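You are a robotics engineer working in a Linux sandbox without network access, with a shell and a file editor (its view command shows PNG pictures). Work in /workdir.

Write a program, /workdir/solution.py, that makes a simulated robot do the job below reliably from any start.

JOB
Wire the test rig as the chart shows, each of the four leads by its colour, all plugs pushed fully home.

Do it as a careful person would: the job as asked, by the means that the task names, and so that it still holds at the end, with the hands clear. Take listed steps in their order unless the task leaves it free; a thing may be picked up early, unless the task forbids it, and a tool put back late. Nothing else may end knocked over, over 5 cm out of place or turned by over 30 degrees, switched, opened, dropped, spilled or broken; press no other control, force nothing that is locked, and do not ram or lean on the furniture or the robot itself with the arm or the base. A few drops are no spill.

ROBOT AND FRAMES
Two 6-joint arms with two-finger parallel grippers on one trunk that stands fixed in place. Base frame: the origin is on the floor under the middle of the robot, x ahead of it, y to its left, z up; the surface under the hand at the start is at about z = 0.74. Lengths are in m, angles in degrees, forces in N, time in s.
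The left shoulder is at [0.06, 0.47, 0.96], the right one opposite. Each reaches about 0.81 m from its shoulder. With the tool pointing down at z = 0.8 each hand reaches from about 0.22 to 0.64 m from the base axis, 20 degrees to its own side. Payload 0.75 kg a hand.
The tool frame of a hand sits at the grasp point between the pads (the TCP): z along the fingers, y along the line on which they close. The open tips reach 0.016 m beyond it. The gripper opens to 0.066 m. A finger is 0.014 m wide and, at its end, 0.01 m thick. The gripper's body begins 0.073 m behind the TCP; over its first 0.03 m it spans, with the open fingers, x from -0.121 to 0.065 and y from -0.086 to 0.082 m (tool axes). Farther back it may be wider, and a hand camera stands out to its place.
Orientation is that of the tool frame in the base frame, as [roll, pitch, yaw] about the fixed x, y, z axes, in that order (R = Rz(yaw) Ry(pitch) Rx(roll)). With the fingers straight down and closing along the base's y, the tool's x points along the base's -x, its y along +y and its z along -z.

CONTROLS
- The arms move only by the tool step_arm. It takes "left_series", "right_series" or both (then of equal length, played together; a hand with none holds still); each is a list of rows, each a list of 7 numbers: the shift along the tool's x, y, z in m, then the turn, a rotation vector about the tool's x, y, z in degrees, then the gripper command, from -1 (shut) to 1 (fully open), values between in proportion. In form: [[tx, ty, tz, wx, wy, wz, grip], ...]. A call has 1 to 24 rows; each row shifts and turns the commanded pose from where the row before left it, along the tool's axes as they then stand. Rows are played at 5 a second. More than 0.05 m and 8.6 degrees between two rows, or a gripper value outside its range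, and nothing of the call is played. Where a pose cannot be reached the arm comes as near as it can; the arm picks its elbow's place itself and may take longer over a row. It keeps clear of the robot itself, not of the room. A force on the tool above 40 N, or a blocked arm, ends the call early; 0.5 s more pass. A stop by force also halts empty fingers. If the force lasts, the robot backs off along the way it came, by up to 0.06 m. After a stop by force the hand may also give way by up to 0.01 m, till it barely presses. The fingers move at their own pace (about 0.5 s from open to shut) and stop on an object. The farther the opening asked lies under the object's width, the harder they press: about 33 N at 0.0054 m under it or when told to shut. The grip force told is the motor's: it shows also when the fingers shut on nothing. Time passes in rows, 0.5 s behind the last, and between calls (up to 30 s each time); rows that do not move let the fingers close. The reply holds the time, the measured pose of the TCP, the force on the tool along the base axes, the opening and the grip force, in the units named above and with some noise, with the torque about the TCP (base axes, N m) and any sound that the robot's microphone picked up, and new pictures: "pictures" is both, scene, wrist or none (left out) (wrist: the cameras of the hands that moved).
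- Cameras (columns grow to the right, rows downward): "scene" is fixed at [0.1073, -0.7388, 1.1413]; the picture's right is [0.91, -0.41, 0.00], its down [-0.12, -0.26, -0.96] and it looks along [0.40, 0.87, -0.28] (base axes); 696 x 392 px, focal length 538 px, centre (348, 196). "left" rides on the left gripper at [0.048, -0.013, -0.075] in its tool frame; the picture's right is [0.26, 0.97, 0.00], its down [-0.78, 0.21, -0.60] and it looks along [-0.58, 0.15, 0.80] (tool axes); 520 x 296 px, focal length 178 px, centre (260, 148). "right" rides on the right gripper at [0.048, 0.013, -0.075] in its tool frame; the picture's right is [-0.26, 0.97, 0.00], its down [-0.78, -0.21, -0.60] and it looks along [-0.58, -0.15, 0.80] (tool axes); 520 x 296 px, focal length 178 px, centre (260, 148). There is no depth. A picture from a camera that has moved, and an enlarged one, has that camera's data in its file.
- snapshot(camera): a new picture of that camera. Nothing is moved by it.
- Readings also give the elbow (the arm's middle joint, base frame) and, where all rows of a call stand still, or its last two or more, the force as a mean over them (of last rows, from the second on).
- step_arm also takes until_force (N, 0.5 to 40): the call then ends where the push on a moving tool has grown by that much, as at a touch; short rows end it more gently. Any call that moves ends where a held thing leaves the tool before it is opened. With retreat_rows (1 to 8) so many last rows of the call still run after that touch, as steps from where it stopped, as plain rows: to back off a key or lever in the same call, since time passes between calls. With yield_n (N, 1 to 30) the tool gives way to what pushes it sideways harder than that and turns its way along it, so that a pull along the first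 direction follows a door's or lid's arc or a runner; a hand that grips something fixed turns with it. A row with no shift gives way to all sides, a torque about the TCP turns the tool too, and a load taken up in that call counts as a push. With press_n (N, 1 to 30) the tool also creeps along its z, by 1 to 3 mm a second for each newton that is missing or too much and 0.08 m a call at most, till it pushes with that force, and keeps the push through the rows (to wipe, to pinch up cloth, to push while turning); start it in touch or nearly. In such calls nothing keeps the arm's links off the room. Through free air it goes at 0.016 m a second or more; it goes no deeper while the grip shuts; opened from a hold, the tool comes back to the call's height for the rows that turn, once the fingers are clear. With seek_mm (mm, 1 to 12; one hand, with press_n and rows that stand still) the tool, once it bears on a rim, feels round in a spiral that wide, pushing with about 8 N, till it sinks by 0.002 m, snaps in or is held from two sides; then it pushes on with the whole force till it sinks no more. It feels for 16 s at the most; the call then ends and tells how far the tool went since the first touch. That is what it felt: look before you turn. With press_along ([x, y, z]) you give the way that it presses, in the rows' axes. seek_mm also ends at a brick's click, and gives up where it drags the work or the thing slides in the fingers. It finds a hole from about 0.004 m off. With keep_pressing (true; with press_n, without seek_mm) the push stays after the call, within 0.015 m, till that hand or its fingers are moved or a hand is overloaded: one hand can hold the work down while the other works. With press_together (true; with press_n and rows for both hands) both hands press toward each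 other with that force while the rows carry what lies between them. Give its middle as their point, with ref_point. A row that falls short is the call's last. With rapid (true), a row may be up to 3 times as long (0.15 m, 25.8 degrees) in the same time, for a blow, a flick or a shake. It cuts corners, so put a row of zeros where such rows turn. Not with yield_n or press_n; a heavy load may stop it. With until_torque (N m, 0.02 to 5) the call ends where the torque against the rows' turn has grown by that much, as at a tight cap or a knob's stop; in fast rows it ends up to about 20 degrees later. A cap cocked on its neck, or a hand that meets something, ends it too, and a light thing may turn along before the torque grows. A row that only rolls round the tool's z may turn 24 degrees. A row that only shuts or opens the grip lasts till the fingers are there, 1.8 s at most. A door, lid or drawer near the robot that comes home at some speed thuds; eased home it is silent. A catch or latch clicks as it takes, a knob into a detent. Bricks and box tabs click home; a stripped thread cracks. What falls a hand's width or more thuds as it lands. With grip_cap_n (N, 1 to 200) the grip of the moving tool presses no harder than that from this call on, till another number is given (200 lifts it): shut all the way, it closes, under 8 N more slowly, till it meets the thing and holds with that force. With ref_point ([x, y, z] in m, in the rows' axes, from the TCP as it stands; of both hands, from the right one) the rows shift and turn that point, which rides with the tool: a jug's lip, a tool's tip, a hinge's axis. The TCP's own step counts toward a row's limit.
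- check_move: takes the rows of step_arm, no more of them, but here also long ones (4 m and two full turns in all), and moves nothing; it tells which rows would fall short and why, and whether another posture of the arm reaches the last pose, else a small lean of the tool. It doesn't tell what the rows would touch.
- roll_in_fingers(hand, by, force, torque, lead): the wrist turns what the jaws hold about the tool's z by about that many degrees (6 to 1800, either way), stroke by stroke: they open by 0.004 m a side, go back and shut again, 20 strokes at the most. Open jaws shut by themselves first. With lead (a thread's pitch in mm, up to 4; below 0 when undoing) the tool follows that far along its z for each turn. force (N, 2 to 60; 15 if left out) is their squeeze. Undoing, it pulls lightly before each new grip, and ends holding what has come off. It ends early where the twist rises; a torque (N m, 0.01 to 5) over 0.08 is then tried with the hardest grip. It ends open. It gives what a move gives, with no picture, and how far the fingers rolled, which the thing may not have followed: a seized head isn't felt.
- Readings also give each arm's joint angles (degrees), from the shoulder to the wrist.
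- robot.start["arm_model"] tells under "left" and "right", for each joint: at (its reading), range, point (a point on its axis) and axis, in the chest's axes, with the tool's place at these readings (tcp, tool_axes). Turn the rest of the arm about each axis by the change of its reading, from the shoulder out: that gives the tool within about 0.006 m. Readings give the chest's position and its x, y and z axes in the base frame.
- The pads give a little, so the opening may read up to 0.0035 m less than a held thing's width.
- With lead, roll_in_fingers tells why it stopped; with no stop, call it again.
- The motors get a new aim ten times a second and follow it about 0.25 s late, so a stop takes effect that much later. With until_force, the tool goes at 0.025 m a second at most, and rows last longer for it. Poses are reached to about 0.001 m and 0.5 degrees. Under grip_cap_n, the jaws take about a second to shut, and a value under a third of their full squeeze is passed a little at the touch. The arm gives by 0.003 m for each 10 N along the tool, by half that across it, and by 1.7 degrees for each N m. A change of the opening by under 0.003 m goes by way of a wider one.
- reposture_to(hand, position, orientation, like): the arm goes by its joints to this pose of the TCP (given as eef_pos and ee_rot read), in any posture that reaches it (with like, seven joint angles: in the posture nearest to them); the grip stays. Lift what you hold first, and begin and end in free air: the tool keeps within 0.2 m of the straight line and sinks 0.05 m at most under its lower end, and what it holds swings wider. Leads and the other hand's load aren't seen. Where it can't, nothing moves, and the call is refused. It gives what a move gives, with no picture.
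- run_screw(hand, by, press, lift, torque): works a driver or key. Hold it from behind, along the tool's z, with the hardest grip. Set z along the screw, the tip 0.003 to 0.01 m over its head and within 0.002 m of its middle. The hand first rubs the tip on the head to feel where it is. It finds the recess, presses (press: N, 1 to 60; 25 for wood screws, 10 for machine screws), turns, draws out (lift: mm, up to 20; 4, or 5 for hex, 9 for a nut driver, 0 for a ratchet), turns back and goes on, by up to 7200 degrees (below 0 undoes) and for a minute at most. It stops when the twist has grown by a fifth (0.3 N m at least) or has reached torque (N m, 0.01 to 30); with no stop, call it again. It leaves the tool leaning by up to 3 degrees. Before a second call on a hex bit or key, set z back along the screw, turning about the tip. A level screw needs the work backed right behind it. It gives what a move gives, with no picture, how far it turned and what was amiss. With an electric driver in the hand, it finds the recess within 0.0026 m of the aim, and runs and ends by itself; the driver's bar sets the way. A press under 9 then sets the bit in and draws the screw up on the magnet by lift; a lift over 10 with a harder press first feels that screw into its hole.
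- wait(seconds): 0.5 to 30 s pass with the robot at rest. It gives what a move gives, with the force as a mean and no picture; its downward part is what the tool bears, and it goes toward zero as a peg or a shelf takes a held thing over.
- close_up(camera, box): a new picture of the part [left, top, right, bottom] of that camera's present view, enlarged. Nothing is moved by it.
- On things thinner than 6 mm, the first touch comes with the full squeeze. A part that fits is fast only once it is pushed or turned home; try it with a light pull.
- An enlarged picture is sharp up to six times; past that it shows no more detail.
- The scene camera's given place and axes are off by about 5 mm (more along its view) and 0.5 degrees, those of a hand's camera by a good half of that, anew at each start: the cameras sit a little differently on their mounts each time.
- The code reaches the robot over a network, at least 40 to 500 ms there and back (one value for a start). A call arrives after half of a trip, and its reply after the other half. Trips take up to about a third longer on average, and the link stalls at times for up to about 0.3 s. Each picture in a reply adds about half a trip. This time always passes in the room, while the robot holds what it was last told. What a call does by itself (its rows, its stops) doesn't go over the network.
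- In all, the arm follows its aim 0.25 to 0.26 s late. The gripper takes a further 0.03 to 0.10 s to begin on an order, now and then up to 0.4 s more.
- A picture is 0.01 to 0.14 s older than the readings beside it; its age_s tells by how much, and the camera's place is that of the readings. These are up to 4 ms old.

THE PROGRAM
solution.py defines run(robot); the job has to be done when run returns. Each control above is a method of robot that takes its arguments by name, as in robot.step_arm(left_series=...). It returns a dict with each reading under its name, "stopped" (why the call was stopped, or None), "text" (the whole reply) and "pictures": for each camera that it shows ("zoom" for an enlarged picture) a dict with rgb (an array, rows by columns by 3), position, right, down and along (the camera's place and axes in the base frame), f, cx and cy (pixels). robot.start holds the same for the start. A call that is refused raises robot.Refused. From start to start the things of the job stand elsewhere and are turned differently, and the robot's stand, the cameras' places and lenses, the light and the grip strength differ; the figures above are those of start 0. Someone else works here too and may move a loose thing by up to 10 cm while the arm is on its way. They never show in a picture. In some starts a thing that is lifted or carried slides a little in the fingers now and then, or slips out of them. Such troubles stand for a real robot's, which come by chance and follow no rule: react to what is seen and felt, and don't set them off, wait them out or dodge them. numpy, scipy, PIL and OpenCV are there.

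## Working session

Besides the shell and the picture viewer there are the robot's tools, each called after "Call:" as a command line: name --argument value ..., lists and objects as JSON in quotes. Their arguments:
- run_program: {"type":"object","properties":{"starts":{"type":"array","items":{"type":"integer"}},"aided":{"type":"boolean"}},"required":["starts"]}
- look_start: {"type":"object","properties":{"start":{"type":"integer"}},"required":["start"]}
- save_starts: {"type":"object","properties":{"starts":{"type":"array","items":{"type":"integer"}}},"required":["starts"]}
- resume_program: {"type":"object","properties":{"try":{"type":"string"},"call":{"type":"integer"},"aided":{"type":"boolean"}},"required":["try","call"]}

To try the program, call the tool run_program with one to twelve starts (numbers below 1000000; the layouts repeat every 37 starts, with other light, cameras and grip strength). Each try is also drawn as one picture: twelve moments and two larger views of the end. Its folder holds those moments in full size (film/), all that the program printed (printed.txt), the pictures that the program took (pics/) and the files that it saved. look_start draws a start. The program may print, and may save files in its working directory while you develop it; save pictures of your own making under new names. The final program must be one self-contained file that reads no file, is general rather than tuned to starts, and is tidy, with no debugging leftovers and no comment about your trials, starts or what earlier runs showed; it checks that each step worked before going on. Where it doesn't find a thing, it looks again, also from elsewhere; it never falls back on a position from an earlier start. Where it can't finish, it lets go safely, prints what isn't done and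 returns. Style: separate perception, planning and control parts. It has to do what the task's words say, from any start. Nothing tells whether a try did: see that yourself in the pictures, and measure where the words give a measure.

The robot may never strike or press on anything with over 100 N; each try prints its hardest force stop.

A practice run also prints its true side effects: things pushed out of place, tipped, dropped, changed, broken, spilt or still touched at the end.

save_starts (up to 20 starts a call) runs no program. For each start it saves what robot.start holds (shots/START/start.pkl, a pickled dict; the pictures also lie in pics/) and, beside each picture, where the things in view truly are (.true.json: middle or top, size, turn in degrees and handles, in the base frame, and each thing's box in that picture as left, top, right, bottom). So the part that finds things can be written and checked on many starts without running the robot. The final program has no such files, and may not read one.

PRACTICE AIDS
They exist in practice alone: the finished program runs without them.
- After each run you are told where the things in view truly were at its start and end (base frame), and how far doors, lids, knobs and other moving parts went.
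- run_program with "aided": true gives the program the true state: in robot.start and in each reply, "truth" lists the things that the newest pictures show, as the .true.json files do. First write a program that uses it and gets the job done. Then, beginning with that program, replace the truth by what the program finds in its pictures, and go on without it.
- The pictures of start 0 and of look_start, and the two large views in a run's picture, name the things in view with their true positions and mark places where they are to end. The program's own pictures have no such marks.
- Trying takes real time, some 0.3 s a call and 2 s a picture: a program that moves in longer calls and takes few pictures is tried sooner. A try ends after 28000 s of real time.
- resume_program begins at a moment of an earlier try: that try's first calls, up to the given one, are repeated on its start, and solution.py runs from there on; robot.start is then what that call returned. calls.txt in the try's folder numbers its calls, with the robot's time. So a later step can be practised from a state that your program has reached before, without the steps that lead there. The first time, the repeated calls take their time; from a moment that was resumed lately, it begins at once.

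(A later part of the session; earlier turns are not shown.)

```bash
cd /workdir; ls; ls runs | tail -5; wc -l dev/src/*.py; cat dev/src/o_hand.py
```

```text
dev
pics
runs
shots
solution.py
start0
view
013_start30
013_start36
013_start8
013_start9
014_start0
   88 dev/src/a_geometry.py
  151 dev/src/b_models.py
  145 dev/src/c_fit.py
   49 dev/src/d_silhouette.py
  151 dev/src/e_plugs.py
  117 dev/src/k_kinematics.py
  123 dev/src/l_plan.py
  122 dev/src/m_arm.py
   80 dev/src/n_eye.py
  173 dev/src/o_hand.py
  116 dev/src/z_job.py
 1315 total
# ======================================================================================
# Control: what a hand does with a plug
# ======================================================================================

class Trouble(Exception):
    """A step did not work."""


class Hand:
    FINE = spread((1.5, 0.3, 0.3), 0.7)

    def __init__(self, robot, side, rig):
        self.side, self.parked = side, False
        self.arm = Arm(robot, side, rig)
        self.eye = Eye(self.arm)
        self.held = None

    def move(self, *targets, step=0.03):
        if not self.arm.travel(*targets, step=step):
            raise Trouble(f"the {self.side} arm was stopped on its way")

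    def go(self, target):
        """Move the empty hand there, over the devices and the leads."""
        self.parked, here = False, self.arm.pose
        ways = [moved(pose, (0, 0, TRAVEL_Z - pose[2, 3])) for pose in (here, target) if pose[2, 3] < TRAVEL_Z]
        near = np.linalg.norm((here - target)[:2, 3]) < 0.02 and abs(wrap(heading(here) - heading(target))) < 0.3
        self.move(*([] if near else ways), target, step=0.04)

    def park(self):
        if not self.parked:
            place = frame((0.33, 0.42 if self.side == "left" else -0.42, 1.0), tool_axes(0, 0))
            self.go(inverse(self.arm.calibration.rig) @ place)
            self.parked = True

    def survey(self, x, y, colours):
        """Look down on the mat round a place. Returns the picture and the loose plugs in it."""
        self.arm.ask_opening(FULL_OPENING)
        self.go(view_pose(self.side, x, y))
        self.eye.look()
        picture = self.eye.close((x - 0.01, y, 0), 2)
        return picture, self.eye.loose_plugs(picture, colours)

    def hover(self, plug, lean):
        """Go over a loose plug and return it as it shows from there."""
        self.arm.ask_opening(SHAPES[plug.kind].width * MM + 0.02)
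        target = levelled(plug.pose) @ hover_on(plug.kind, lean)
        self.go(target)
        self.arm.settle(target, spread(6, 3), tries=2)
        self.eye.look()
        found = self.eye.loose_plugs(self.eye.close(spine(plug)[2], 2.5), [plug.colour])
        return min(found, key=lambda other: np.linalg.norm(spine(other) - spine(plug)), default=None)

    def pick(self, plug, lean):
        """Lower the fingers round a plug and shut them."""
        arm, width = self.arm, SHAPES[plug.kind].width * MM
        left, right = np.clip(np.array(plug.room) - 0.005, 0.0025, 0.006)
        target = levelled(plug.pose) @ moved(grip_on(plug.kind, lean), (0, (left - right) / 2, 0))
        arm.ask_opening(width + left + right)
        self.move(moved(target, (0, 0, 0.022)), step=0.015)
        if self.lower(target) > 0.006:
            raise Trouble("the fingers came down on something")
        pose = inverse(arm.pose) @ plug.pose
        pose[1, 3] = 0
        arm.set_opening(0)
        self.held = plug._replace(pose=pose)
        self.check_grip()

    def lower(self, target):
        """Creep down to a pose or until something bears the hand. Returns the height that is left."""
        arm, tip, free = self.arm, frame((0, 0, 0.013)), None
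        for _ in range(20):
            miss = arm.miss(target, tip)
            height, aside = -miss[2], np.linalg.norm(miss[:2])
            if free is None or height > 0.011:
                free = arm.strain(2)
            if height < 0.0006 or free - arm.strain(2) > 0.004:
                break
            stride = 0.0007 if aside > 0.0015 and 0.009 < height < 0.016 else min(0.004, height + 0.0005)
            if not arm.creep(target, spread((0.6, 0.6, 2), 1.2), tip, 2, -stride):
                break
        return -arm.miss(target, tip)[2]

    def check_grip(self):
        if not -0.0036 < self.arm.opening - SHAPES[self.held.kind].width * MM < 0.0015:
            self.held = None
            raise Trouble("the plug is not in the fingers")

    def look_at_held(self):
        """Locate the rig, and the plug in the fingers."""
        self.check_grip()
        body = carry(self.held.pose, PLUG_SOLIDS[self.held.kind][0])
        if not self.eye.look([body])[1]:
            raise Trouble("the rig does not show")
        for search in (False, True):
            fit = self.eye.fit_held(self.held, search)
            if fit.share > 0.6:
                self.held = self.held._replace(pose=fit.pose)
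                return
        raise Trouble("the plug does not show in the fingers")

    def holding_at(self, pose):
        """The tool pose that puts the held plug at `pose`."""
        return pose @ inverse(self.held.pose)

    def carry_to(self, pose):
        here = self.arm.pose @ self.held.pose
        ways = [flat(min(way[0, 3], -0.035), way[1, 3], CARRY_Z, heading(way)) for way in (here, pose)]
        self.move(*map(self.holding_at, ways + [pose]), step=0.015)
        self.check_grip()

    def glide_in(self, name, offset):
        """Steer the held plug's tip into a socket. False if it meets the panel instead."""
        arm, kind, free, looked = self.arm, self.held.kind, None, False
        mouth = moved(before_socket(name, 0), (0, *offset))
        for _ in range(35):
            tip = self.held.pose @ tip_of(kind)
            miss = arm.miss(self.holding_at(mouth), tip)
            depth, aside = -miss[0], np.abs(miss[1:3]).max()
            if depth > -0.006 and not looked:
                self.look_at_held()
                looked = True
                continue
            if free is None or depth < -0.002:
                free = arm.strain(0)
            if depth > 0.003 or arm.strain(0) - free > 0.008:
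                return depth > 0.003
            stride = 0.003 if depth < -0.009 else 0.0005 if aside > 0.0008 and depth > -0.004 else 0.0015
            if not arm.creep(self.holding_at(mouth), self.FINE, tip, 0, stride):
                break
        return False

    def depth_left(self, name):
        return self.arm.miss(self.holding_at(socket_pose(name)), self.held.pose)[0]

    def push_home(self, name):
        """Push the entered plug until it snaps in and goes no deeper."""
        arm = self.arm
        arm.sounds = ""
        for _ in range(3):
            for _ in range(20):
                home = arm.sounds or self.depth_left(name) < 0.0003
                if np.linalg.norm(arm.force) > (24 if home else 34) or self.depth_left(name) < -0.004:
                    break
                if not arm.play([moved(arm.aim, arm.calibration.rig[:3, 0] * 0.002)]):
                    break
            self.look_at_held()
            if self.depth_left(name) < (0.0015 if arm.sounds else 0.0005):
                return
            arm.relax()
        raise Trouble("the plug does not go home")

    def insert(self, name):
        start = before_socket(name, STANDOFF)
        self.carry_to(start)
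        for offset in np.array([(0, 0), (0, 0), (0, 1), (0, -1), (1, 0), (-1, 0)]) * MM:
            self.look_at_held()
            self.move(self.holding_at(start), step=0.01)
            if self.glide_in(name, offset):
                return self.push_home(name)
            self.move(self.holding_at(start), step=0.01)
        raise Trouble("the plug does not enter")

    def let_go(self):
        """Open the fingers a little and lift them clear."""
        self.arm.relax()
        self.arm.set_opening(min(self.arm.opening + 0.012, FULL_OPENING))
        self.held = None
        self.arm.travel(moved(self.arm.pose, (-0.008, 0, 0.04)), step=0.012)

    def lay_down(self, pose):
        self.carry_to(moved(pose, (0, 0, 0.02)))
        self.lower(self.holding_at(pose))
        self.let_go()
```

```bash
cd /workdir; cat dev/src/m_arm.py dev/src/n_eye.py dev/src/z_job.py
```

```text
# ======================================================================================
# Control: one arm
# ======================================================================================

FULL_OPENING = 0.066


def between(start, end, step, angle):
    """Poses on the straight way from one pose to another, without the first."""
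    way = gap(end, start)
    count = int(max(np.linalg.norm(way[:3]) / step, np.linalg.norm(way[3:]) / angle)) + 1
    return [moved(start, way * (k + 1) / count) for k in range(count)]


class Arm:
    """Moves one hand. Targets are true poses in the rig's frame."""

    # How far a joint's command runs ahead before friction lets the joint follow.
    SLACK = np.array([0.15, 0.8, 0.45, 0.22, 0.22, 0.3]) * DEG

    def __init__(self, robot, side, rig):
        self.robot, self.side = robot, side
        self.kinematics = Kinematics(robot.start, side)
        self.calibration = Calibration(self.kinematics, rig)
        self.take(robot.start)
        self.aim, self.grip, self.lead, self.sounds = self.reading, 1.0, np.zeros(6), ""

    def take(self, reply):
        self.reply = reply
        self.joints = np.array(reply[self.side + "_joint angles"])[MOVING_JOINTS] * DEG
        self.reading, self.jacobian = self.kinematics.chain(self.joints)
        self.opening = reply[self.side + "_gripper_width"]
        self.force = np.array(reply[self.side + "_contact_force"])

    @property
    def pose(self):
        return self.calibration.true_pose(self.reading)

    def margin(self, pose):
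        return self.kinematics.margin(self.calibration.reading_for(pose))

    def play(self, aims, **options):
        """Send the commanded pose through `aims`. False if the arm was stopped or fell short."""
        for first in range(0, len(aims), 24):
            rows, path, before = [], [self.aim] + aims[first:first + 24], self.joints
            for aim in path[1:]:
                step = gap(inverse(self.aim) @ aim, np.eye(4))
                rows.append([*step[:3].tolist(), *(step[3:] / DEG).tolist(), self.grip])
                self.aim = aim
            self.take(self.robot.step_arm(**{self.side + "_series": rows, "pictures": "none", **options}))
            self.sounds += str(self.reply.get("heard", ""))
            if self.reply["stopped"]:
                self.aim, self.lead = self.reading, np.zeros(6)
                return False
            self.track_slack(path, self.joints - before)
        return True

    def track_slack(self, path, went):
        commands = [joints for joints in map(self.kinematics.joints, path) if joints is not None]
        steps = wrap(np.diff(commands, axis=0)) if len(commands) > 1 else np.zeros((1, 6))
        for step in steps:
            self.lead = np.clip(self.lead + step, -self.SLACK, self.SLACK)
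        if len(steps) == 1:
            sliding = (went * steps[0] > 0) & (np.abs(went) > 0.15 * DEG) & (np.abs(went) > 0.5 * np.abs(steps[0]))
            self.lead = np.where(sliding, np.sign(went) * self.SLACK, self.lead)

    def travel(self, *targets, step=0.03, **options):
        aims = [self.aim]
        for target in targets:
            aims += between(aims[-1], self.calibration.reading_for(target), step, 7 * DEG)
        return self.play(aims[1:], **options)

    def miss(self, target, tip):
        """From the frame `tip` on the tool to where it is with the tool at `target`."""
        return gap(target @ tip, self.pose @ tip)

    def correct(self, miss, tolerance, tip, **options):
        """One small move in joint space that takes up the slack and spares joints a reversal."""
        jacobian = self.jacobian.copy()
        jacobian[:3] += np.cross(jacobian[3:].T, self.reading[:3, :3] @ tip[:3, 3]).T
        rows, wanted = jacobian / tolerance[:, None], (miss.reshape(2, 3) @ self.calibration.rig[:3, :3].T).ravel()
        freedom = np.full(6, 4 * DEG)
        for _ in range(3):
            step = np.linalg.solve(rows.T @ rows + np.diag(freedom ** -2), rows.T @ (wanted / tolerance))
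            take_up = np.sign(step) * self.SLACK - self.lead
            freedom = np.where(np.abs(step) < 0.2 * np.abs(take_up), 1e-5, freedom)
        step = step + np.where(freedom > 1e-5, take_up, 0)
        commanded = self.kinematics.joints(self.aim)
        if commanded is None:
            return False
        aim = moved(self.aim, gap(self.kinematics.chain(commanded + step)[0], self.kinematics.chain(commanded)[0]))
        return self.play(between(self.aim, aim, 0.04, 8 * DEG), **options)

    def settle(self, target, tolerance, tip=np.eye(4), tries=8):
        """Work off the joints' friction until the frame `tip` on the tool is within tolerance."""
        for _ in range(tries):
            miss = self.miss(target, tip)
            if (np.abs(miss) < tolerance).all():
                return True
            if not self.correct(0.85 * miss, tolerance, tip):
                break
        return False

    def creep(self, target, tolerance, tip, axis, stride):
        """One stride along an axis of the rig, steering onto the target's line."""
        step = 0.8 * self.miss(target, tip)
        step[axis] = stride
        return self.correct(step, tolerance, tip)

    def strain(self, axis):
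        """How far the commanded place lies beyond the measured one; the push grows with it."""
        return (self.aim - self.reading)[:3, 3] @ self.calibration.rig[:3, axis]

    def relax(self):
        self.play(between(self.aim, self.reading, 0.01, 4 * DEG))

    def ask_opening(self, opening):
        self.grip = float(np.clip(2 * opening / FULL_OPENING - 1, -1, 1))

    def set_opening(self, opening):
        self.ask_opening(opening)
        self.play([self.aim])
# ======================================================================================
# Control: the camera on a hand
# ======================================================================================

class Eye:
    """Takes a hand's pictures and keeps its arm's calibration true by them."""

    def __init__(self, arm):
        picture = Picture(arm.robot.start["pictures"][arm.side])
        self.arm, self.gains, self.located = arm, 1.0, False
        self.size, self.focal, self.centre = picture.size, picture.focal, picture.centre
        self.mount, self.mount_known = inverse(arm.reading) @ picture.given_pose, False
        self.find_mount(picture)

    @property
    def pose(self):
        return self.arm.pose @ self.mount

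    def find_mount(self, picture):
        fit = fit_mount(picture, self.mount, self.arm.opening)
        if fit.share > 0.7:
            self.mount, self.mount_known = inverse(fit.pose), True

    def mask(self, picture, on_tool=(), in_rig=(), margin=0.012):
        solids = [carry(inverse(self.mount), solid) for solid in on_tool]
        picture.hide(solids + [carry(inverse(self.pose), solid) for solid in in_rig], margin)

    def close(self, point, zoom):
        """An enlarged picture round a point of the rig's frame."""
        point, half = carry(inverse(self.pose), point), self.size / zoom / 2
        middle = np.clip(point[:2] / point[2] * self.focal + self.centre, half, self.size - half)
        box = np.round(np.r_[middle - half, middle + half]).astype(int).tolist()
        return Picture(self.arm.robot.close_up(camera=self.arm.side, box=box)["pictures"]["zoom"], self.gains)

    def look(self, carried=()):
        """Take a picture and correct the arm's calibration by it. Returns it, and whether the rig showed."""
        self.arm.play([self.arm.aim], pictures="wrist")
        picture = Picture(self.arm.reply["pictures"][self.arm.side], self.gains)
        if not self.mount_known and self.arm.opening > 0.05:
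            self.find_mount(picture)
        self.mask(picture, finger_solids(self.arm.opening) + list(carried))
        found = self.located and self.locate(picture, False) or self.locate(picture, True)
        self.located |= found
        mat = mat_colour(picture, self.pose)
        if mat is not None:
            self.gains = self.gains * MAT / mat
            picture.rgb *= (MAT / mat).astype(np.float32)
        return picture, found

    def locate(self, picture, search):
        arm, guess, start = self.arm, inverse(self.pose), None
        pivot = guess @ frame(arm.pose[:3, 3])
        if search:
            turns = grid(*[np.arange(-9, 9.1, 1.5) * DEG] * 3)
            poses = np.array([pivot @ frame(rotation=turn(vector)) @ inverse(pivot) @ guess for vector in turns])
            start = poses[edge_scores(picture, poses, RIG_MARKS, 2.5).argmax()]
        fit = fit_pose([picture], lambda *_: RIG_MARKS, pivot, guess, arm.calibration.uncertainty(arm.reading),
                       (0.05, 0.04, 0.03, 0.02, 0.012, 0.007, 0.004), start)
        found = fit.share > 0.55 and fit.count > 50
        if found:
            arm.calibration.update(arm.reading, inverse(self.mount @ fit.pose), fit.covariance)
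        return found

    def loose_plugs(self, picture, colours):
        self.mask(picture, finger_solids(self.arm.opening), DEVICE_SOLIDS, 0.006)
        return find_plugs(picture, colour_maps(picture), self.pose, colours)

    def fit_held(self, plug, search):
        """The pose on the tool of a plug that was last known to be held as `plug`."""
        middle = frame((-SHAPES[plug.kind].length / 2 * MM, 0, 0))
        picture = self.close((self.arm.pose @ plug.pose @ middle)[:3, 3], 3)
        self.mask(picture, finger_solids(self.arm.opening)[int(self.mount[1, 3] < 0)::2], margin=0.002)
        guess, model, start = inverse(self.mount) @ plug.pose, plug_model(plug.kind, plug.colour), None
        if search:
            steps = grid(np.arange(-8, 8.1, 1) * MM, [0], np.arange(-4, 4.1, 0.5) * MM, [0], np.arange(-21, 22, 3) * DEG, [0])
            poses = np.array([guess @ middle @ nudge(step) @ inverse(middle) for step in steps])
            start = poses[edge_scores(picture, poses, model(picture, guess), 2.0).argmax()]
        fit = fit_pose([picture], model, guess @ middle, guess, spread((4, 0.5, 2.5), (1, 8, 1)),
                       (0.025, 0.015, 0.01, 0.005), start)
        return fit._replace(pose=self.mount @ fit.pose)
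# ======================================================================================
# The job
# ======================================================================================

class Job:
    """Keeps track of the plugs and works through the chart."""

    FIRST_VIEWS = [(-0.09, 0.14), (-0.09, -0.06), (-0.09, -0.25)]
    MORE_VIEWS = [(x, y) for x in (-0.06, -0.17) for y in (0.3, 0.17, 0.04, -0.09, -0.22, -0.35)]
    TRIES = 5

    def __init__(self, robot, rig):
        self.rig, self.hands = rig, [Hand(robot, side, rig) for side in HANDS]
        self.seen, self.plugged, self.failures = [], [], Counter()

    @property
    def wanted(self):
        return [name for name in SOCKETS if name not in self.plugged and self.failures[name] < self.TRIES]

    def use(self, hand):
        for other in self.hands:
            if other is not hand:
                other.park()
        return hand

    def survey(self, x, y):
        """Look at the mat round a place and bring the list of loose plugs up to date."""
        across = carry(self.rig, (x, y, 0))[1] + 0.08 * (self.hands[1].parked - self.hands[0].parked)
        hand = self.use(self.hands[int(across < 0)])
        colours = [colour for colour, names in CHART.items() if not set(names) <= set(self.plugged)]
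        picture, found = hand.survey(x, y, colours)
        self.seen = [plug for plug in self.seen if not in_view(picture, hand.eye.pose, plug)]
        self.note(found)

    def note(self, found):
        plugs, self.seen = sorted(found + self.seen, key=lambda plug: -plug.score), []
        for plug in plugs:
            same = [other for other in self.seen if other.colour == plug.colour]
            loose = sum(name not in self.plugged for name in CHART[plug.colour])
            if len(same) < loose and all(apart(plug, other) > 0.008 for other in same):
                self.seen.append(plug)

    def forget(self, plug):
        self.seen = [other for other in self.seen if other is not plug]

    def next_move(self):
        """A plug and its socket; looks all over the mat while there is none."""
        for place in [None] + self.MORE_VIEWS:
            if place:
                self.survey(*place)
            move = choose_move(self.seen, self.wanted, self.plugged, self.failures)
            if move:
                return move
        return None

    def connect(self, plug, name):
        grasp, place = plan_connection(self.hands, plug, name), None
        if grasp is None:
            relay = plan_relay(self.hands, plug, name, [other for other in self.seen if other is not plug])
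            if relay is None:
                raise Trouble("no hand reaches the plug")
            grasp, place = relay
        hand = self.use(grasp.hand)
        self.forget(plug)
        found = hand.hover(plug, grasp.lean)
        if found is None or found.kind != plug.kind or np.linalg.norm(spine(found) - spine(plug), axis=1).max() > 0.015:
            raise Trouble("the plug is not where it was seen")
        try:
            hand.pick(found, grasp.lean)
            if place is None:
                hand.insert(name)
                self.plugged.append(name)
                print(f"{plug.colour} lead: plugged into {name}")
            else:
                hand.lay_down(place)
        finally:
            self.free(hand, name, found)

    def free(self, hand, name, plug):
        """Leave the hand empty and clear; a plug that is not in its socket goes back on the mat."""
        if hand.held and name not in self.plugged:
            try:
                hand.lay_down(laid(-0.08, socket_pose(name)[1, 3], 0, plug.kind))
            except Trouble:
                pass
        if hand.held or hand.arm.pose[2, 3] < 0.07:
            hand.let_go()

    def work(self):
        for place in self.FIRST_VIEWS:
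            self.survey(*place)
        while self.wanted:
            move = self.next_move()
            if move is None:
                break
            plug, name = move
            try:
                self.connect(plug, name)
            except Trouble as trouble:
                self.failures[name] += 1
                print(f"{plug.colour} lead to {name}: {trouble}")
            if self.wanted:
                others = [other for other in self.seen if other.colour == plug.colour]
                x, y, _ = spine(others[0] if others and name in self.plugged else plug)[4]
                self.seen = [other for other in self.seen if other.colour != plug.colour]
                self.survey(np.clip(x, -0.13, -0.08), y)


def run(robot):
    rig = find_rig(Picture(robot.start["pictures"]["scene"]))
    job = Job(robot, rig)
    job.work()
    for hand in job.hands:
        hand.park()
    missing = [name for name in SOCKETS if name not in job.plugged]
    print("Not done: " + ", ".join(missing) if missing else "All eight plugs are home.")
```

```bash
cd /workdir; cat dev/src/a_geometry.py dev/src/b_models.py dev/src/c_fit.py dev/src/d_silhouette.py
```

```text
"""Wire the test rig: pick up each plug, steer it to its socket by sight and push it home.

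Parts: geometry, models of the things, perception, planning, control, and the job itself.
Lengths are in metres and angles in radians unless a name or comment says otherwise.
"""
from collections import Counter, namedtuple

import cv2
import numpy as np
from scipy.spatial.transform import Rotation

MM = 1e-3
DEG = np.pi / 180
HANDS = ("left", "right")


# ======================================================================================
# Geometry
# ======================================================================================

def turn(vector):
    """Rotation matrix of a rotation vector."""
    return cv2.Rodrigues(np.array(vector, float))[0]


def turn_vector(matrix):
    return Rotation.from_matrix(matrix[:3, :3]).as_rotvec()


def frame(position=(0, 0, 0), rotation=np.eye(3)):
    pose = np.eye(4)
    pose[:3, :3], pose[:3, 3] = rotation, position
    return pose


def square_frame(position, rotation):
    """A frame whose axes are put exactly at right angles."""
    return frame(position, Rotation.from_matrix(rotation).as_matrix())


def inverse(pose):
    return frame(-pose[:3, :3].T @ pose[:3, 3], pose[:3, :3].T)


def carry(pose, points):
    """Points given in a frame, expressed in that frame's parent."""
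    return np.asarray(points) @ pose[:3, :3].T + pose[:3, 3]


def nudge(step):
    """Frame of a six-vector: shift, then rotation vector."""
    return frame(step[:3], turn(step[3:]))


def gap(target, pose):
    """Six-vector from a pose to a target, along the parent's axes."""
    return np.r_[target[:3, 3] - pose[:3, 3], turn_vector(target[:3, :3] @ pose[:3, :3].T)]


def moved(pose, step):
    """A pose shifted and turned about its own origin, along the parent's axes."""
    step = np.r_[step, 0, 0, 0]
    return frame(pose[:3, 3] + step[:3], turn(step[3:6]) @ pose[:3, :3])


def flat(x, y, z, yaw):
    return frame((x, y, z), turn((0, 0, yaw)))


def heading(pose):
    return np.arctan2(pose[1, 0], pose[0, 0])


def wrap(angle):
    return (angle + np.pi) % (2 * np.pi) - np.pi


def unit(vectors):
    return vectors / (np.linalg.norm(vectors, axis=-1, keepdims=True) + 1e-12)


def spread(mm, degrees):
    """Six-vector of standard deviations."""
    return np.r_[np.broadcast_to(mm, 3) * MM, np.broadcast_to(degrees, 3) * DEG]


def grid(*axes):
    return np.stack(np.meshgrid(*axes, indexing="ij"), -1).reshape(-1, len(axes))
# ======================================================================================
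# Models of the things (sizes in mm)
# ======================================================================================

# The rig's frame lies on the bench under the middle of the supply's front: x into the
# devices, y to the left, z up. A plug's frame lies in its shoulder, x along its nose.
BENCH_Z = 0.74
SOCKET_Z = 40
Device = namedtuple("Device", "y width height depth")
DEVICES = {"jig": Device(145, 84, 56, 99), "supply": Device(0, 130, 66, 127),
           "meter": Device(-146, 84, 56, 65), "phone": Device(-275, 64, 45, 139)}
Socket = namedtuple("Socket", "device y kind")
SOCKETS = {"BOOT JIG +": Socket("jig", 20, "banana"), "BOOT JIG -": Socket("jig", -20, "banana"),
           "DC SUPPLY +": Socket("supply", 44, "banana"), "DC SUPPLY -": Socket("supply", 4, "banana"),
           "DC SUPPLY USB": Socket("supply", -40, "wide"), "METER IN": Socket("meter", 20, "narrow"),
           "METER OUT": Socket("meter", -20, "wide"), "PHONE PORT": Socket("phone", 0, "narrow")}
CHART = {"red": ("BOOT JIG +", "DC SUPPLY +"), "black": ("BOOT JIG -", "DC SUPPLY -"),
         "white": ("DC SUPPLY USB", "METER IN"), "orange": ("METER OUT", "PHONE PORT")}

DEVICE_SOLIDS = [grid([0, depth], [y - width / 2, y + width / 2], [0, height]) * MM
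                 for y, width, height, depth in DEVICES.values()]

# Printed strokes under a socket, by the last word of its name: y0, z0, y1, z1.
STROKES = {
    "+": [(0, 20.5, 0, 23), (0, 26, 0, 28.5), (1.5, 24.5, 4, 24.5), (-1.5, 24.5, -4, 24.5)],
    "-": [(-4.8, 23.8, 4.8, 23.8)],
    "USB": [(12.2, 22, 12.2, 28), (6.2, 22, 6.2, 28), (-6, 20, -6, 28), (10.3, 20.1, 8.1, 20.1),
            (1.5, 27.7, -1.5, 27.7), (1.5, 20.2, -1.5, 20.2), (-7.5, 27.7, -10, 27.7), (-7.5, 20.2, -10, 20.2)],
    "IN": [(5.1, 19.5, 5.1, 28), (1.4, 19.5, 1.4, 24), (-5, 23.5, -5, 28), (0.2, 27, -3.8, 20.5)],
    "OUT": [(12.4, 22, 12.4, 25.5), (5.4, 22, 5.4, 25.5), (2.2, 22, 2.2, 28), (-3.8, 22, -3.8, 26),
            (-9.5, 19.5, -9.5, 26), (10, 27.6, 8, 27.6), (10, 19.8, 8, 19.8), (0.3, 19.8, -1.9, 19.8),
            (-6.5, 27.4, -8, 27.4), (-11, 27.4, -13, 27.4)],
    "PORT": []}
OUTLINES = {"wide": (14.0, 6.35), "narrow": (10.2, 4.35)}
RING_RADII = (7.7, 2.8)

Shape = namedtuple("Shape", "length width height corner nose nose_width nose_height")
SHAPES = {"wide": Shape(26, 16, 8, 2.4, 9, 12, 4.5), "narrow": Shape(24, 12, 6.5, 2.4, 6.5, 8.2, 2.6),
          "banana": Shape(28, 9.3, 9.3, 2.7, 15, 3.7, 3.7)}
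SLEEVE = 8

# Marks are points on edges and printed lines. Across an edge the colour, weighted by
# `tint`, rises toward `side`; a line of the given `width` stands out by that colour.
# With the tint ANY every change of colour counts.
Marks = namedtuple("Marks", "point along side tint width")
BRIGHT, ANY = (0.3, 0.35, 0.35), (0, 0, 0)


def pick(marks, chosen):
    return Marks(*(column[chosen] for column in marks))


def joined(parts):
    return Marks(*(np.concatenate(column) for column in zip(*parts)))


def edge(start, end, side, tint=BRIGHT, width=0.0, pitch=3.0):
    start, end = np.array(start, float), np.array(end, float)
    count = max(2, int(np.linalg.norm(end - start) / pitch))
    share = (np.arange(count)[:, None] + 0.5) / count
    return Marks((start + share * (end - start)) * MM,
                 *(np.tile(np.array(v, float), (count, 1)) for v in (unit(end - start), side, tint)),
                 np.full(count, width * MM))


def stroke(y0, z0, y1, z1, width):
    return edge((0, y0, z0), (0, y1, z1), unit(np.array([0, z0 - z1, y1 - y0], float)), width=width, pitch=1.5)


def socket_pose(name):
    socket = SOCKETS[name]
    return frame(np.array([0, DEVICES[socket.device].y + socket.y, SOCKET_Z]) * MM)


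def socket_marks(name):
    y, kind = socket_pose(name)[1, 3] / MM, SOCKETS[name].kind
    parts = [stroke(y + y0, z0, y + y1, z1, 2.1) for y0, z0, y1, z1 in STROKES[name.split()[-1]]]
    if kind == "banana":
        for radius in RING_RADII:
            ends = np.linspace(0, 2 * np.pi, int(3 + 2 * radius))
            ys, zs = y + 1.01 * radius * np.cos(ends), SOCKET_Z + 1.01 * radius * np.sin(ends)
            parts += [stroke(ys[i], zs[i], ys[i + 1], zs[i + 1], 0.8) for i in range(len(ends) - 1)]
    else:
        w, h = np.array(OUTLINES[kind]) / 2
        for sign in (-1, 1):
            parts.append(stroke(y - w + 1, SOCKET_Z + sign * h, y + w - 1, SOCKET_Z + sign * h, 0.8))
            parts.append(stroke(y + sign * w, SOCKET_Z - h + 1, y + sign * w, SOCKET_Z + h - 1, 0.8))
    return parts


def device_marks(name):
    y, width, height, _ = DEVICES[name]
    if name == "phone":
        pink = (-0.8, 0.8, 0)
        parts = [edge((1.5, y - 25, 44.8), (1.5, y + 25, 44.8), (0, 0, 1), pink),
                 edge((0.6, y - 25, 35.6), (0.6, y + 25, 35.6), (0, 0, -1), pink),
                 edge((0.7, y - 25, 3.2), (0.7, y + 25, 3.2), (0, 0, -1))]
        for sign in (-1, 1):
            parts += [edge((1, y + sign * 25.5, 4), (1, y + sign * 25.5, 30), (0, sign, 0)),
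                      edge((6, y + sign * 28, 0), (6, y + sign * 45, 0), (0, 0, -1), (-0.5, 1, 0))]
        return parts
    tint = {"jig": (0, 0.3, 0.7), "supply": BRIGHT, "meter": (0.4, 0.6, 0)}[name]
    left, right = y + width / 2, y - width / 2
    return [edge((0, left, height), (0, right, height), (0, 0, 1), tint),
            edge((0, left, 0), (0, right, 0), (0, 0, -1)),
            edge((0, left, 0), (0, left, height), (0, 1, 0), tint),
            edge((0, right, 0), (0, right, height), (0, -1, 0), tint)]


def rig_marks(devices=tuple(DEVICES)):
    return joined([part for name in devices for part in device_marks(name)]
                  + [part for name, socket in SOCKETS.items() if socket.device in devices
                     for part in socket_marks(name)])


RIG_MARKS = rig_marks()

# Colour weights that rise from a lead's colour to the mat, its shadows and the dark panels.
TINTS = {"red": (-0.8, 0.8, 0), "orange": (-0.6, 0.1, 0.6), "white": (-1, 1.2, -0.6), "black": (0.1, 0.6, 0.1)}
MAT = np.array([160.0, 195.0, 168.0])


def section(x, width, height, corner, facets=1):
    """Corners of a cross-section: a rectangle whose corners are cut in so many facets."""
    angles = np.linspace(0, np.pi / 2, facets + 1)
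    quarter = np.array([width, height]) / 2 + corner * (np.c_[np.cos(angles), np.sin(angles)] - 1)
    return np.array([(x, sy * y, sz * z) for sy in (-1, 1) for sz in (-1, 1) for y, z in quarter]) * MM


def plug_solids(kind):
    """Corners of a plug's body, nose and cable sleeve."""
    length, width, height, corner, nose, nose_width, nose_height = SHAPES[kind]
    facets, nose_corner = (1, 1.1) if kind == "banana" else (2, 0.1)
    return (np.r_[section(-length + 0.15, width, height, corner, facets), section(-0.15, width, height, corner, facets)],
            np.r_[section(0, nose_width, nose_height, nose_corner), section(nose - 1.4, nose_width, nose_height, nose_corner),
                  section(nose, nose_width - 1.3, nose_height - 1.3, 0.6 * nose_corner)],
            np.r_[section(-length, 5.6, 5.6, 2.8, 2), section(-length - SLEEVE, 4.6, 4.6, 2.3, 2)])


PLUG_SOLIDS = {kind: plug_solids(kind) for kind in SHAPES}

# A finger as convex solids in the tool's frame, y counted outward from its gripping edge.
FINGER = [np.array(corners) * MM for corners in (
    [(-1.6, 0, 15.3), (8.9, 0, 15.3), (-30.6, 8.3, -60), (-30.6, 25, -60), (15.6, 4.4, -25), (15.6, 21.7, -25)],
    [(x, y, z) for y in (7, 27.5)
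     for x, z in ((22, -58), (27, -52), (27, -46), (22, -40), (17, -39), (-7, -35), (-7, -65))],
    [(x, y, z) for x, z, outer in ((25, -70, 23.5), (17, -49, 27.5), (-17, -70, 23.5)) for y in (8, outer)])]


def finger_solids(opening):
    return [(corners + (0, opening / 2, 0)) * (1, side, 1) for corners in FINGER for side in (1, -1)]
# ======================================================================================
# Perception: pictures, and fitting a model's edges to them
# ======================================================================================

class Picture:
    """A colour-balanced picture. Points are given in the camera's frame."""

    def __init__(self, data, gains=1.0):
        self.rgb = (np.asarray(data["rgb"], np.float32) * gains).astype(np.float32)
        self.focal, self.centre = data["f"], np.array([data["cx"], data["cy"]])
        self.given_pose = square_frame(data["position"], np.array([data["right"], data["down"], data["along"]]).T)
        self.size = np.array(self.rgb.shape[1::-1])
        self.hidden = np.zeros(self.rgb.shape[:2], np.float32)

    def project(self, points):
        return points[..., :2] / np.maximum(points[..., 2:], 1e-3) * self.focal + self.centre

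    def outline(self, points):
        return cv2.convexHull(np.round(self.project(points).clip(-9999, 9999) - 0.5).astype(np.int32))

    def hide(self, solids, margin):
        """Set aside what lies behind these convex solids."""
        self.hidden[:] = 0
        for corners in solids:
            outline = self.outline(corners)
            cv2.fillConvexPoly(self.hidden, outline, 1)
            cv2.polylines(self.hidden, [outline], True, 1, max(1, int(2 * margin * self.focal)))

    def shows(self, pixels):
        return sample(self.hidden, pixels, 1) < 0.01


def sample(image, pixels, outside=0):
    """Bilinear values of an image at pixel places of any shape."""
    places = np.asarray(pixels, np.float32).reshape(-1, 2) - 0.5
    count = len(places)
    places = np.concatenate([places, np.zeros((1024 - count % 1024, 2), np.float32)]).reshape(-1, 1024, 2)
    values = cv2.remap(image, places, None, cv2.INTER_LINEAR, borderValue=(outside,) * 4)
    return values.reshape(-1, *image.shape[2:])[:count].reshape(pixels.shape[:-1] + image.shape[2:])


def mark_pixels(picture, pose, marks):
    """Pixel, unit normal and half width in the picture of each mark of a model at `pose`."""
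    pixels = picture.project(carry(pose, marks.point))
    along = unit(picture.project(carry(pose, marks.point + 1e-5 * marks.along)) - pixels)
    normal = along[:, ::-1] * (1, -1)
    scale = ((picture.project(carry(pose, marks.point + 1e-5 * marks.side)) - pixels) * normal).sum(1) / 1e-5
    return pixels, normal * np.where(scale < 0, -1, 1)[:, None], np.abs(scale) * marks.width / 2


def find_marks(picture, pose, marks, reach):
    """Search across each mark for its edge. Returns the marks in view, their pixels, normals and weights."""
    pixels, normal, half = mark_pixels(picture, pose, marks)
    seen = picture.shows(pixels + 2 * normal) & picture.shows(pixels - 2 * normal)
    narrow_search = reach <= np.maximum(2.5, 2.2 * MM * picture.focal / carry(pose, marks.point)[:, 2])
    seen &= (marks.width == 0) | (half > 0.15) & narrow_search
    marks, pixels, normal, half = pick(marks, seen), pixels[seen], normal[seen], np.maximum(half[seen], 1)
    step = max(0.5, reach / 16)
    offsets = np.arange(-reach - step, reach + 1.5 * step, step)
    smooth = cv2.GaussianBlur(picture.rgb, (0, 0), 0.6)
    along = normal[:, None, ::-1] * (1, -1)

    def colour(shift):
        places = pixels[:, None] + (offsets + shift)[..., None] * normal[:, None]
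        return sum(sample(smooth, places + k * along, np.nan) for k in (-1, 0, 1)) / 3

    def rise(shift):
        change = colour(shift + 1) - colour(shift - 1)
        return np.where(marks.tint.any(1)[:, None], (change * marks.tint[:, None]).sum(-1), np.abs(change).mean(-1))

    up, down = rise(-half[:, None]), -rise(half[:, None])
    response = np.where(marks.width[:, None] > 0, up + down - 0.6 * np.abs(up - down), rise(0))
    response = np.nan_to_num(response) * picture.shows(pixels[:, None] + offsets[:, None] * normal[:, None])
    inner = response[:, 1:-1]
    peaks = np.where((inner >= response[:, :-2]) & (inner > response[:, 2:]), inner.clip(0), 0)
    best = (np.sqrt(peaks) * (1 - 0.5 * (offsets[1:-1] / reach) ** 2)).argmax(1)
    rows = np.arange(len(best))
    before, top, after = (response[rows, best + k] for k in range(3))
    offset = offsets[best + 1] + step * np.clip(0.5 * (before - after) / (before - 2 * top + after - 1e-6), -1, 1)
    return marks, pixels + offset[:, None] * normal, normal, np.clip((peaks[rows, best] - 4) / 12, 0, 1)


Fit = namedtuple("Fit", "pose share count covariance")


def fit_pose(pictures, model, pivot, guess, doubt, reaches, start=None):
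    """Pose of a model in the camera's frame, from pictures that were taken in one place.

    The model may differ from `guess` by shifts and turns in the frame `pivot`; `doubt` is
    their spread or covariance. `model(picture, pose)` gives its marks, `reaches` the search
    widths as angles.
    """
    base = inverse(pivot) @ guess
    change = np.eye(4) if start is None else inverse(pivot) @ start @ inverse(base)
    prior = np.linalg.inv(doubt if doubt.ndim == 2 else np.diag(doubt ** 2))
    for reach in reaches:
        found = []
        for picture in pictures:
            pose, pixels = pivot @ change @ base, max(2.0, reach * picture.focal)
            found.append((picture, pixels, *find_marks(picture, pose, model(picture, pose), pixels)))
        for _ in range(4):
            matrix, vector = prior.copy(), -prior @ gap(change, np.eye(4))
            matched = count = 0
            for picture, pixels, marks, target, normal, weight in found:
                local = carry(change @ base, marks.point)
                points = carry(pivot, local)
                miss = ((target - picture.project(points)) * normal).sum(1)
                slope = np.c_[normal, -(normal * points[:, :2]).sum(1) / points[:, 2]]
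                slope = slope * picture.focal / points[:, 2:] @ pivot[:3, :3]
                rows = np.c_[slope, np.cross(local - change[:3, 3], slope)]
                noise = 0.8 + picture.focal / 500
                trust = weight / (1 + (miss / (0.3 * pixels)) ** 2) ** 2 / max(noise, 0.5 * pixels) ** 2
                matrix += rows.T * trust @ rows
                vector += rows.T * trust @ miss
                matched += ((np.abs(miss) < 0.8 * noise) & (weight > 0.2)).sum()
                count += len(miss)
            change = moved(change, np.linalg.solve(matrix, vector))
    pose = pivot @ change @ base
    return Fit(square_frame(pose[:3, 3], pose[:3, :3]), matched / max(count, 1), matched, np.linalg.inv(matrix))


def edge_scores(picture, poses, marks, blur):
    """How well the step edges among the marks agree with the picture, for each of many poses."""
    marks = pick(marks, marks.width == 0)
    smooth = cv2.GaussianBlur(picture.rgb, (0, 0), blur)
    normal = mark_pixels(picture, poses[len(poses) // 2], marks)[1] * 1.5 * blur
    scores = []
    for chunk in np.array_split(poses, 1 + len(poses) // 400):
        pixels = picture.project(marks.point @ chunk[:, :3, :3].transpose(0, 2, 1) + chunk[:, None, :3, 3])
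        inner, outer = ((sample(smooth, pixels + sign * normal, np.nan) * marks.tint).sum(-1) for sign in (-1, 1))
        contrast = np.nan_to_num((outer - inner) / (np.abs(outer) + np.abs(inner) + 30)).clip(-0.35, 0.35)
        scores.append((contrast * picture.shows(pixels)).mean(1) / 0.35)
    return np.concatenate(scores)


def find_rig(picture):
    """The rig's pose in the base frame from the scene camera, or None."""
    camera = inverse(picture.given_pose)
    places = grid(np.arange(0.36, 0.68, 0.005), np.arange(-0.2, 0.42, 0.008), np.arange(-8, 9, 4) * DEG)
    poses = np.array([camera @ flat(x, y, BENCH_Z, yaw) for x, y, yaw in places])
    guess = poses[edge_scores(picture, poses, pick(RIG_MARKS, slice(0, None, 3)), 2.0).argmax()]
    fit = fit_pose([picture], lambda *_: RIG_MARKS, guess, guess, spread((15, 15, 6), (0.5, 0.5, 4)),
                   (0.012, 0.008, 0.005, 0.003))
    rig = picture.given_pose @ fit.pose
    return flat(rig[0, 3], rig[1, 3], BENCH_Z, heading(rig)) if fit.share > 0.3 else None
def silhouette_marks(picture, pose, corners, tint, covers=(), pitch=0.7):
    """Marks along the outline of a convex solid, where none of the solids in `covers` lies."""
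    def hull(solid):
        pixels = picture.project(carry(pose, solid)).astype(np.float32)
        order = cv2.convexHull(pixels, returnPoints=False)[:, 0]
        return solid[order], pixels[order]

    eye, ring, sides = inverse(pose)[:3, 3], hull(corners)[0], []
    for start, end in zip(ring, np.roll(ring, -1, 0)):
        side = unit(np.cross(unit(end - start), start - eye))
        side *= np.sign(side @ (start - corners.mean(0)))
        if np.linalg.norm(end - start) > MM:
            sides.append(edge(start / MM, end / MM, side, tint, pitch=pitch))
    marks = joined(sides)
    for solid in covers:
        marks = pick(marks, ~inside(hull(solid)[1], picture.project(carry(pose, marks.point + 0.3 * MM * marks.side))))
    return marks


def inside(polygon, points):
    """Which points lie in a convex polygon."""
    sides, offsets = np.roll(polygon, -1, 0) - polygon, points[:, None] - polygon
    cross = sides[:, 0] * offsets[..., 1] - sides[:, 1] * offsets[..., 0]
    return (cross >= 0).all(1) | (cross <= 0).all(1)


def fit_mount(picture, mount, opening):
    """The camera's place on the gripper, from the outline of the fingertips."""
    solids = finger_solids(opening)

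    def model(picture, pose):
        marks = joined([silhouette_marks(picture, pose, solid, BRIGHT, pitch=1.0) for solid in solids[:2]])
        return pick(marks, marks.point[:, 2] > -15 * MM)

    guess = inverse(mount)
    poses = np.array([guess @ frame(shift) for shift in grid(*[np.arange(-9, 9.1, 1.5) * MM] * 3)])
    start = poses[edge_scores(picture, poses, model(picture, guess), 0.008 * picture.focal).argmax()]
    return fit_pose([picture], model, guess, guess, spread(5, 0.2), (0.025, 0.015, 0.008, 0.004), start)


def plug_model(kind, colour):
    body, nose, sleeve = PLUG_SOLIDS[kind]

    def model(picture, pose):
        tail = silhouette_marks(picture, pose, sleeve, TINTS[colour], [body])
        return joined([silhouette_marks(picture, pose, body, TINTS[colour], [sleeve]),
                       pick(tail, np.abs(tail.along[:, 0]) > 0.9)])

    return model
```

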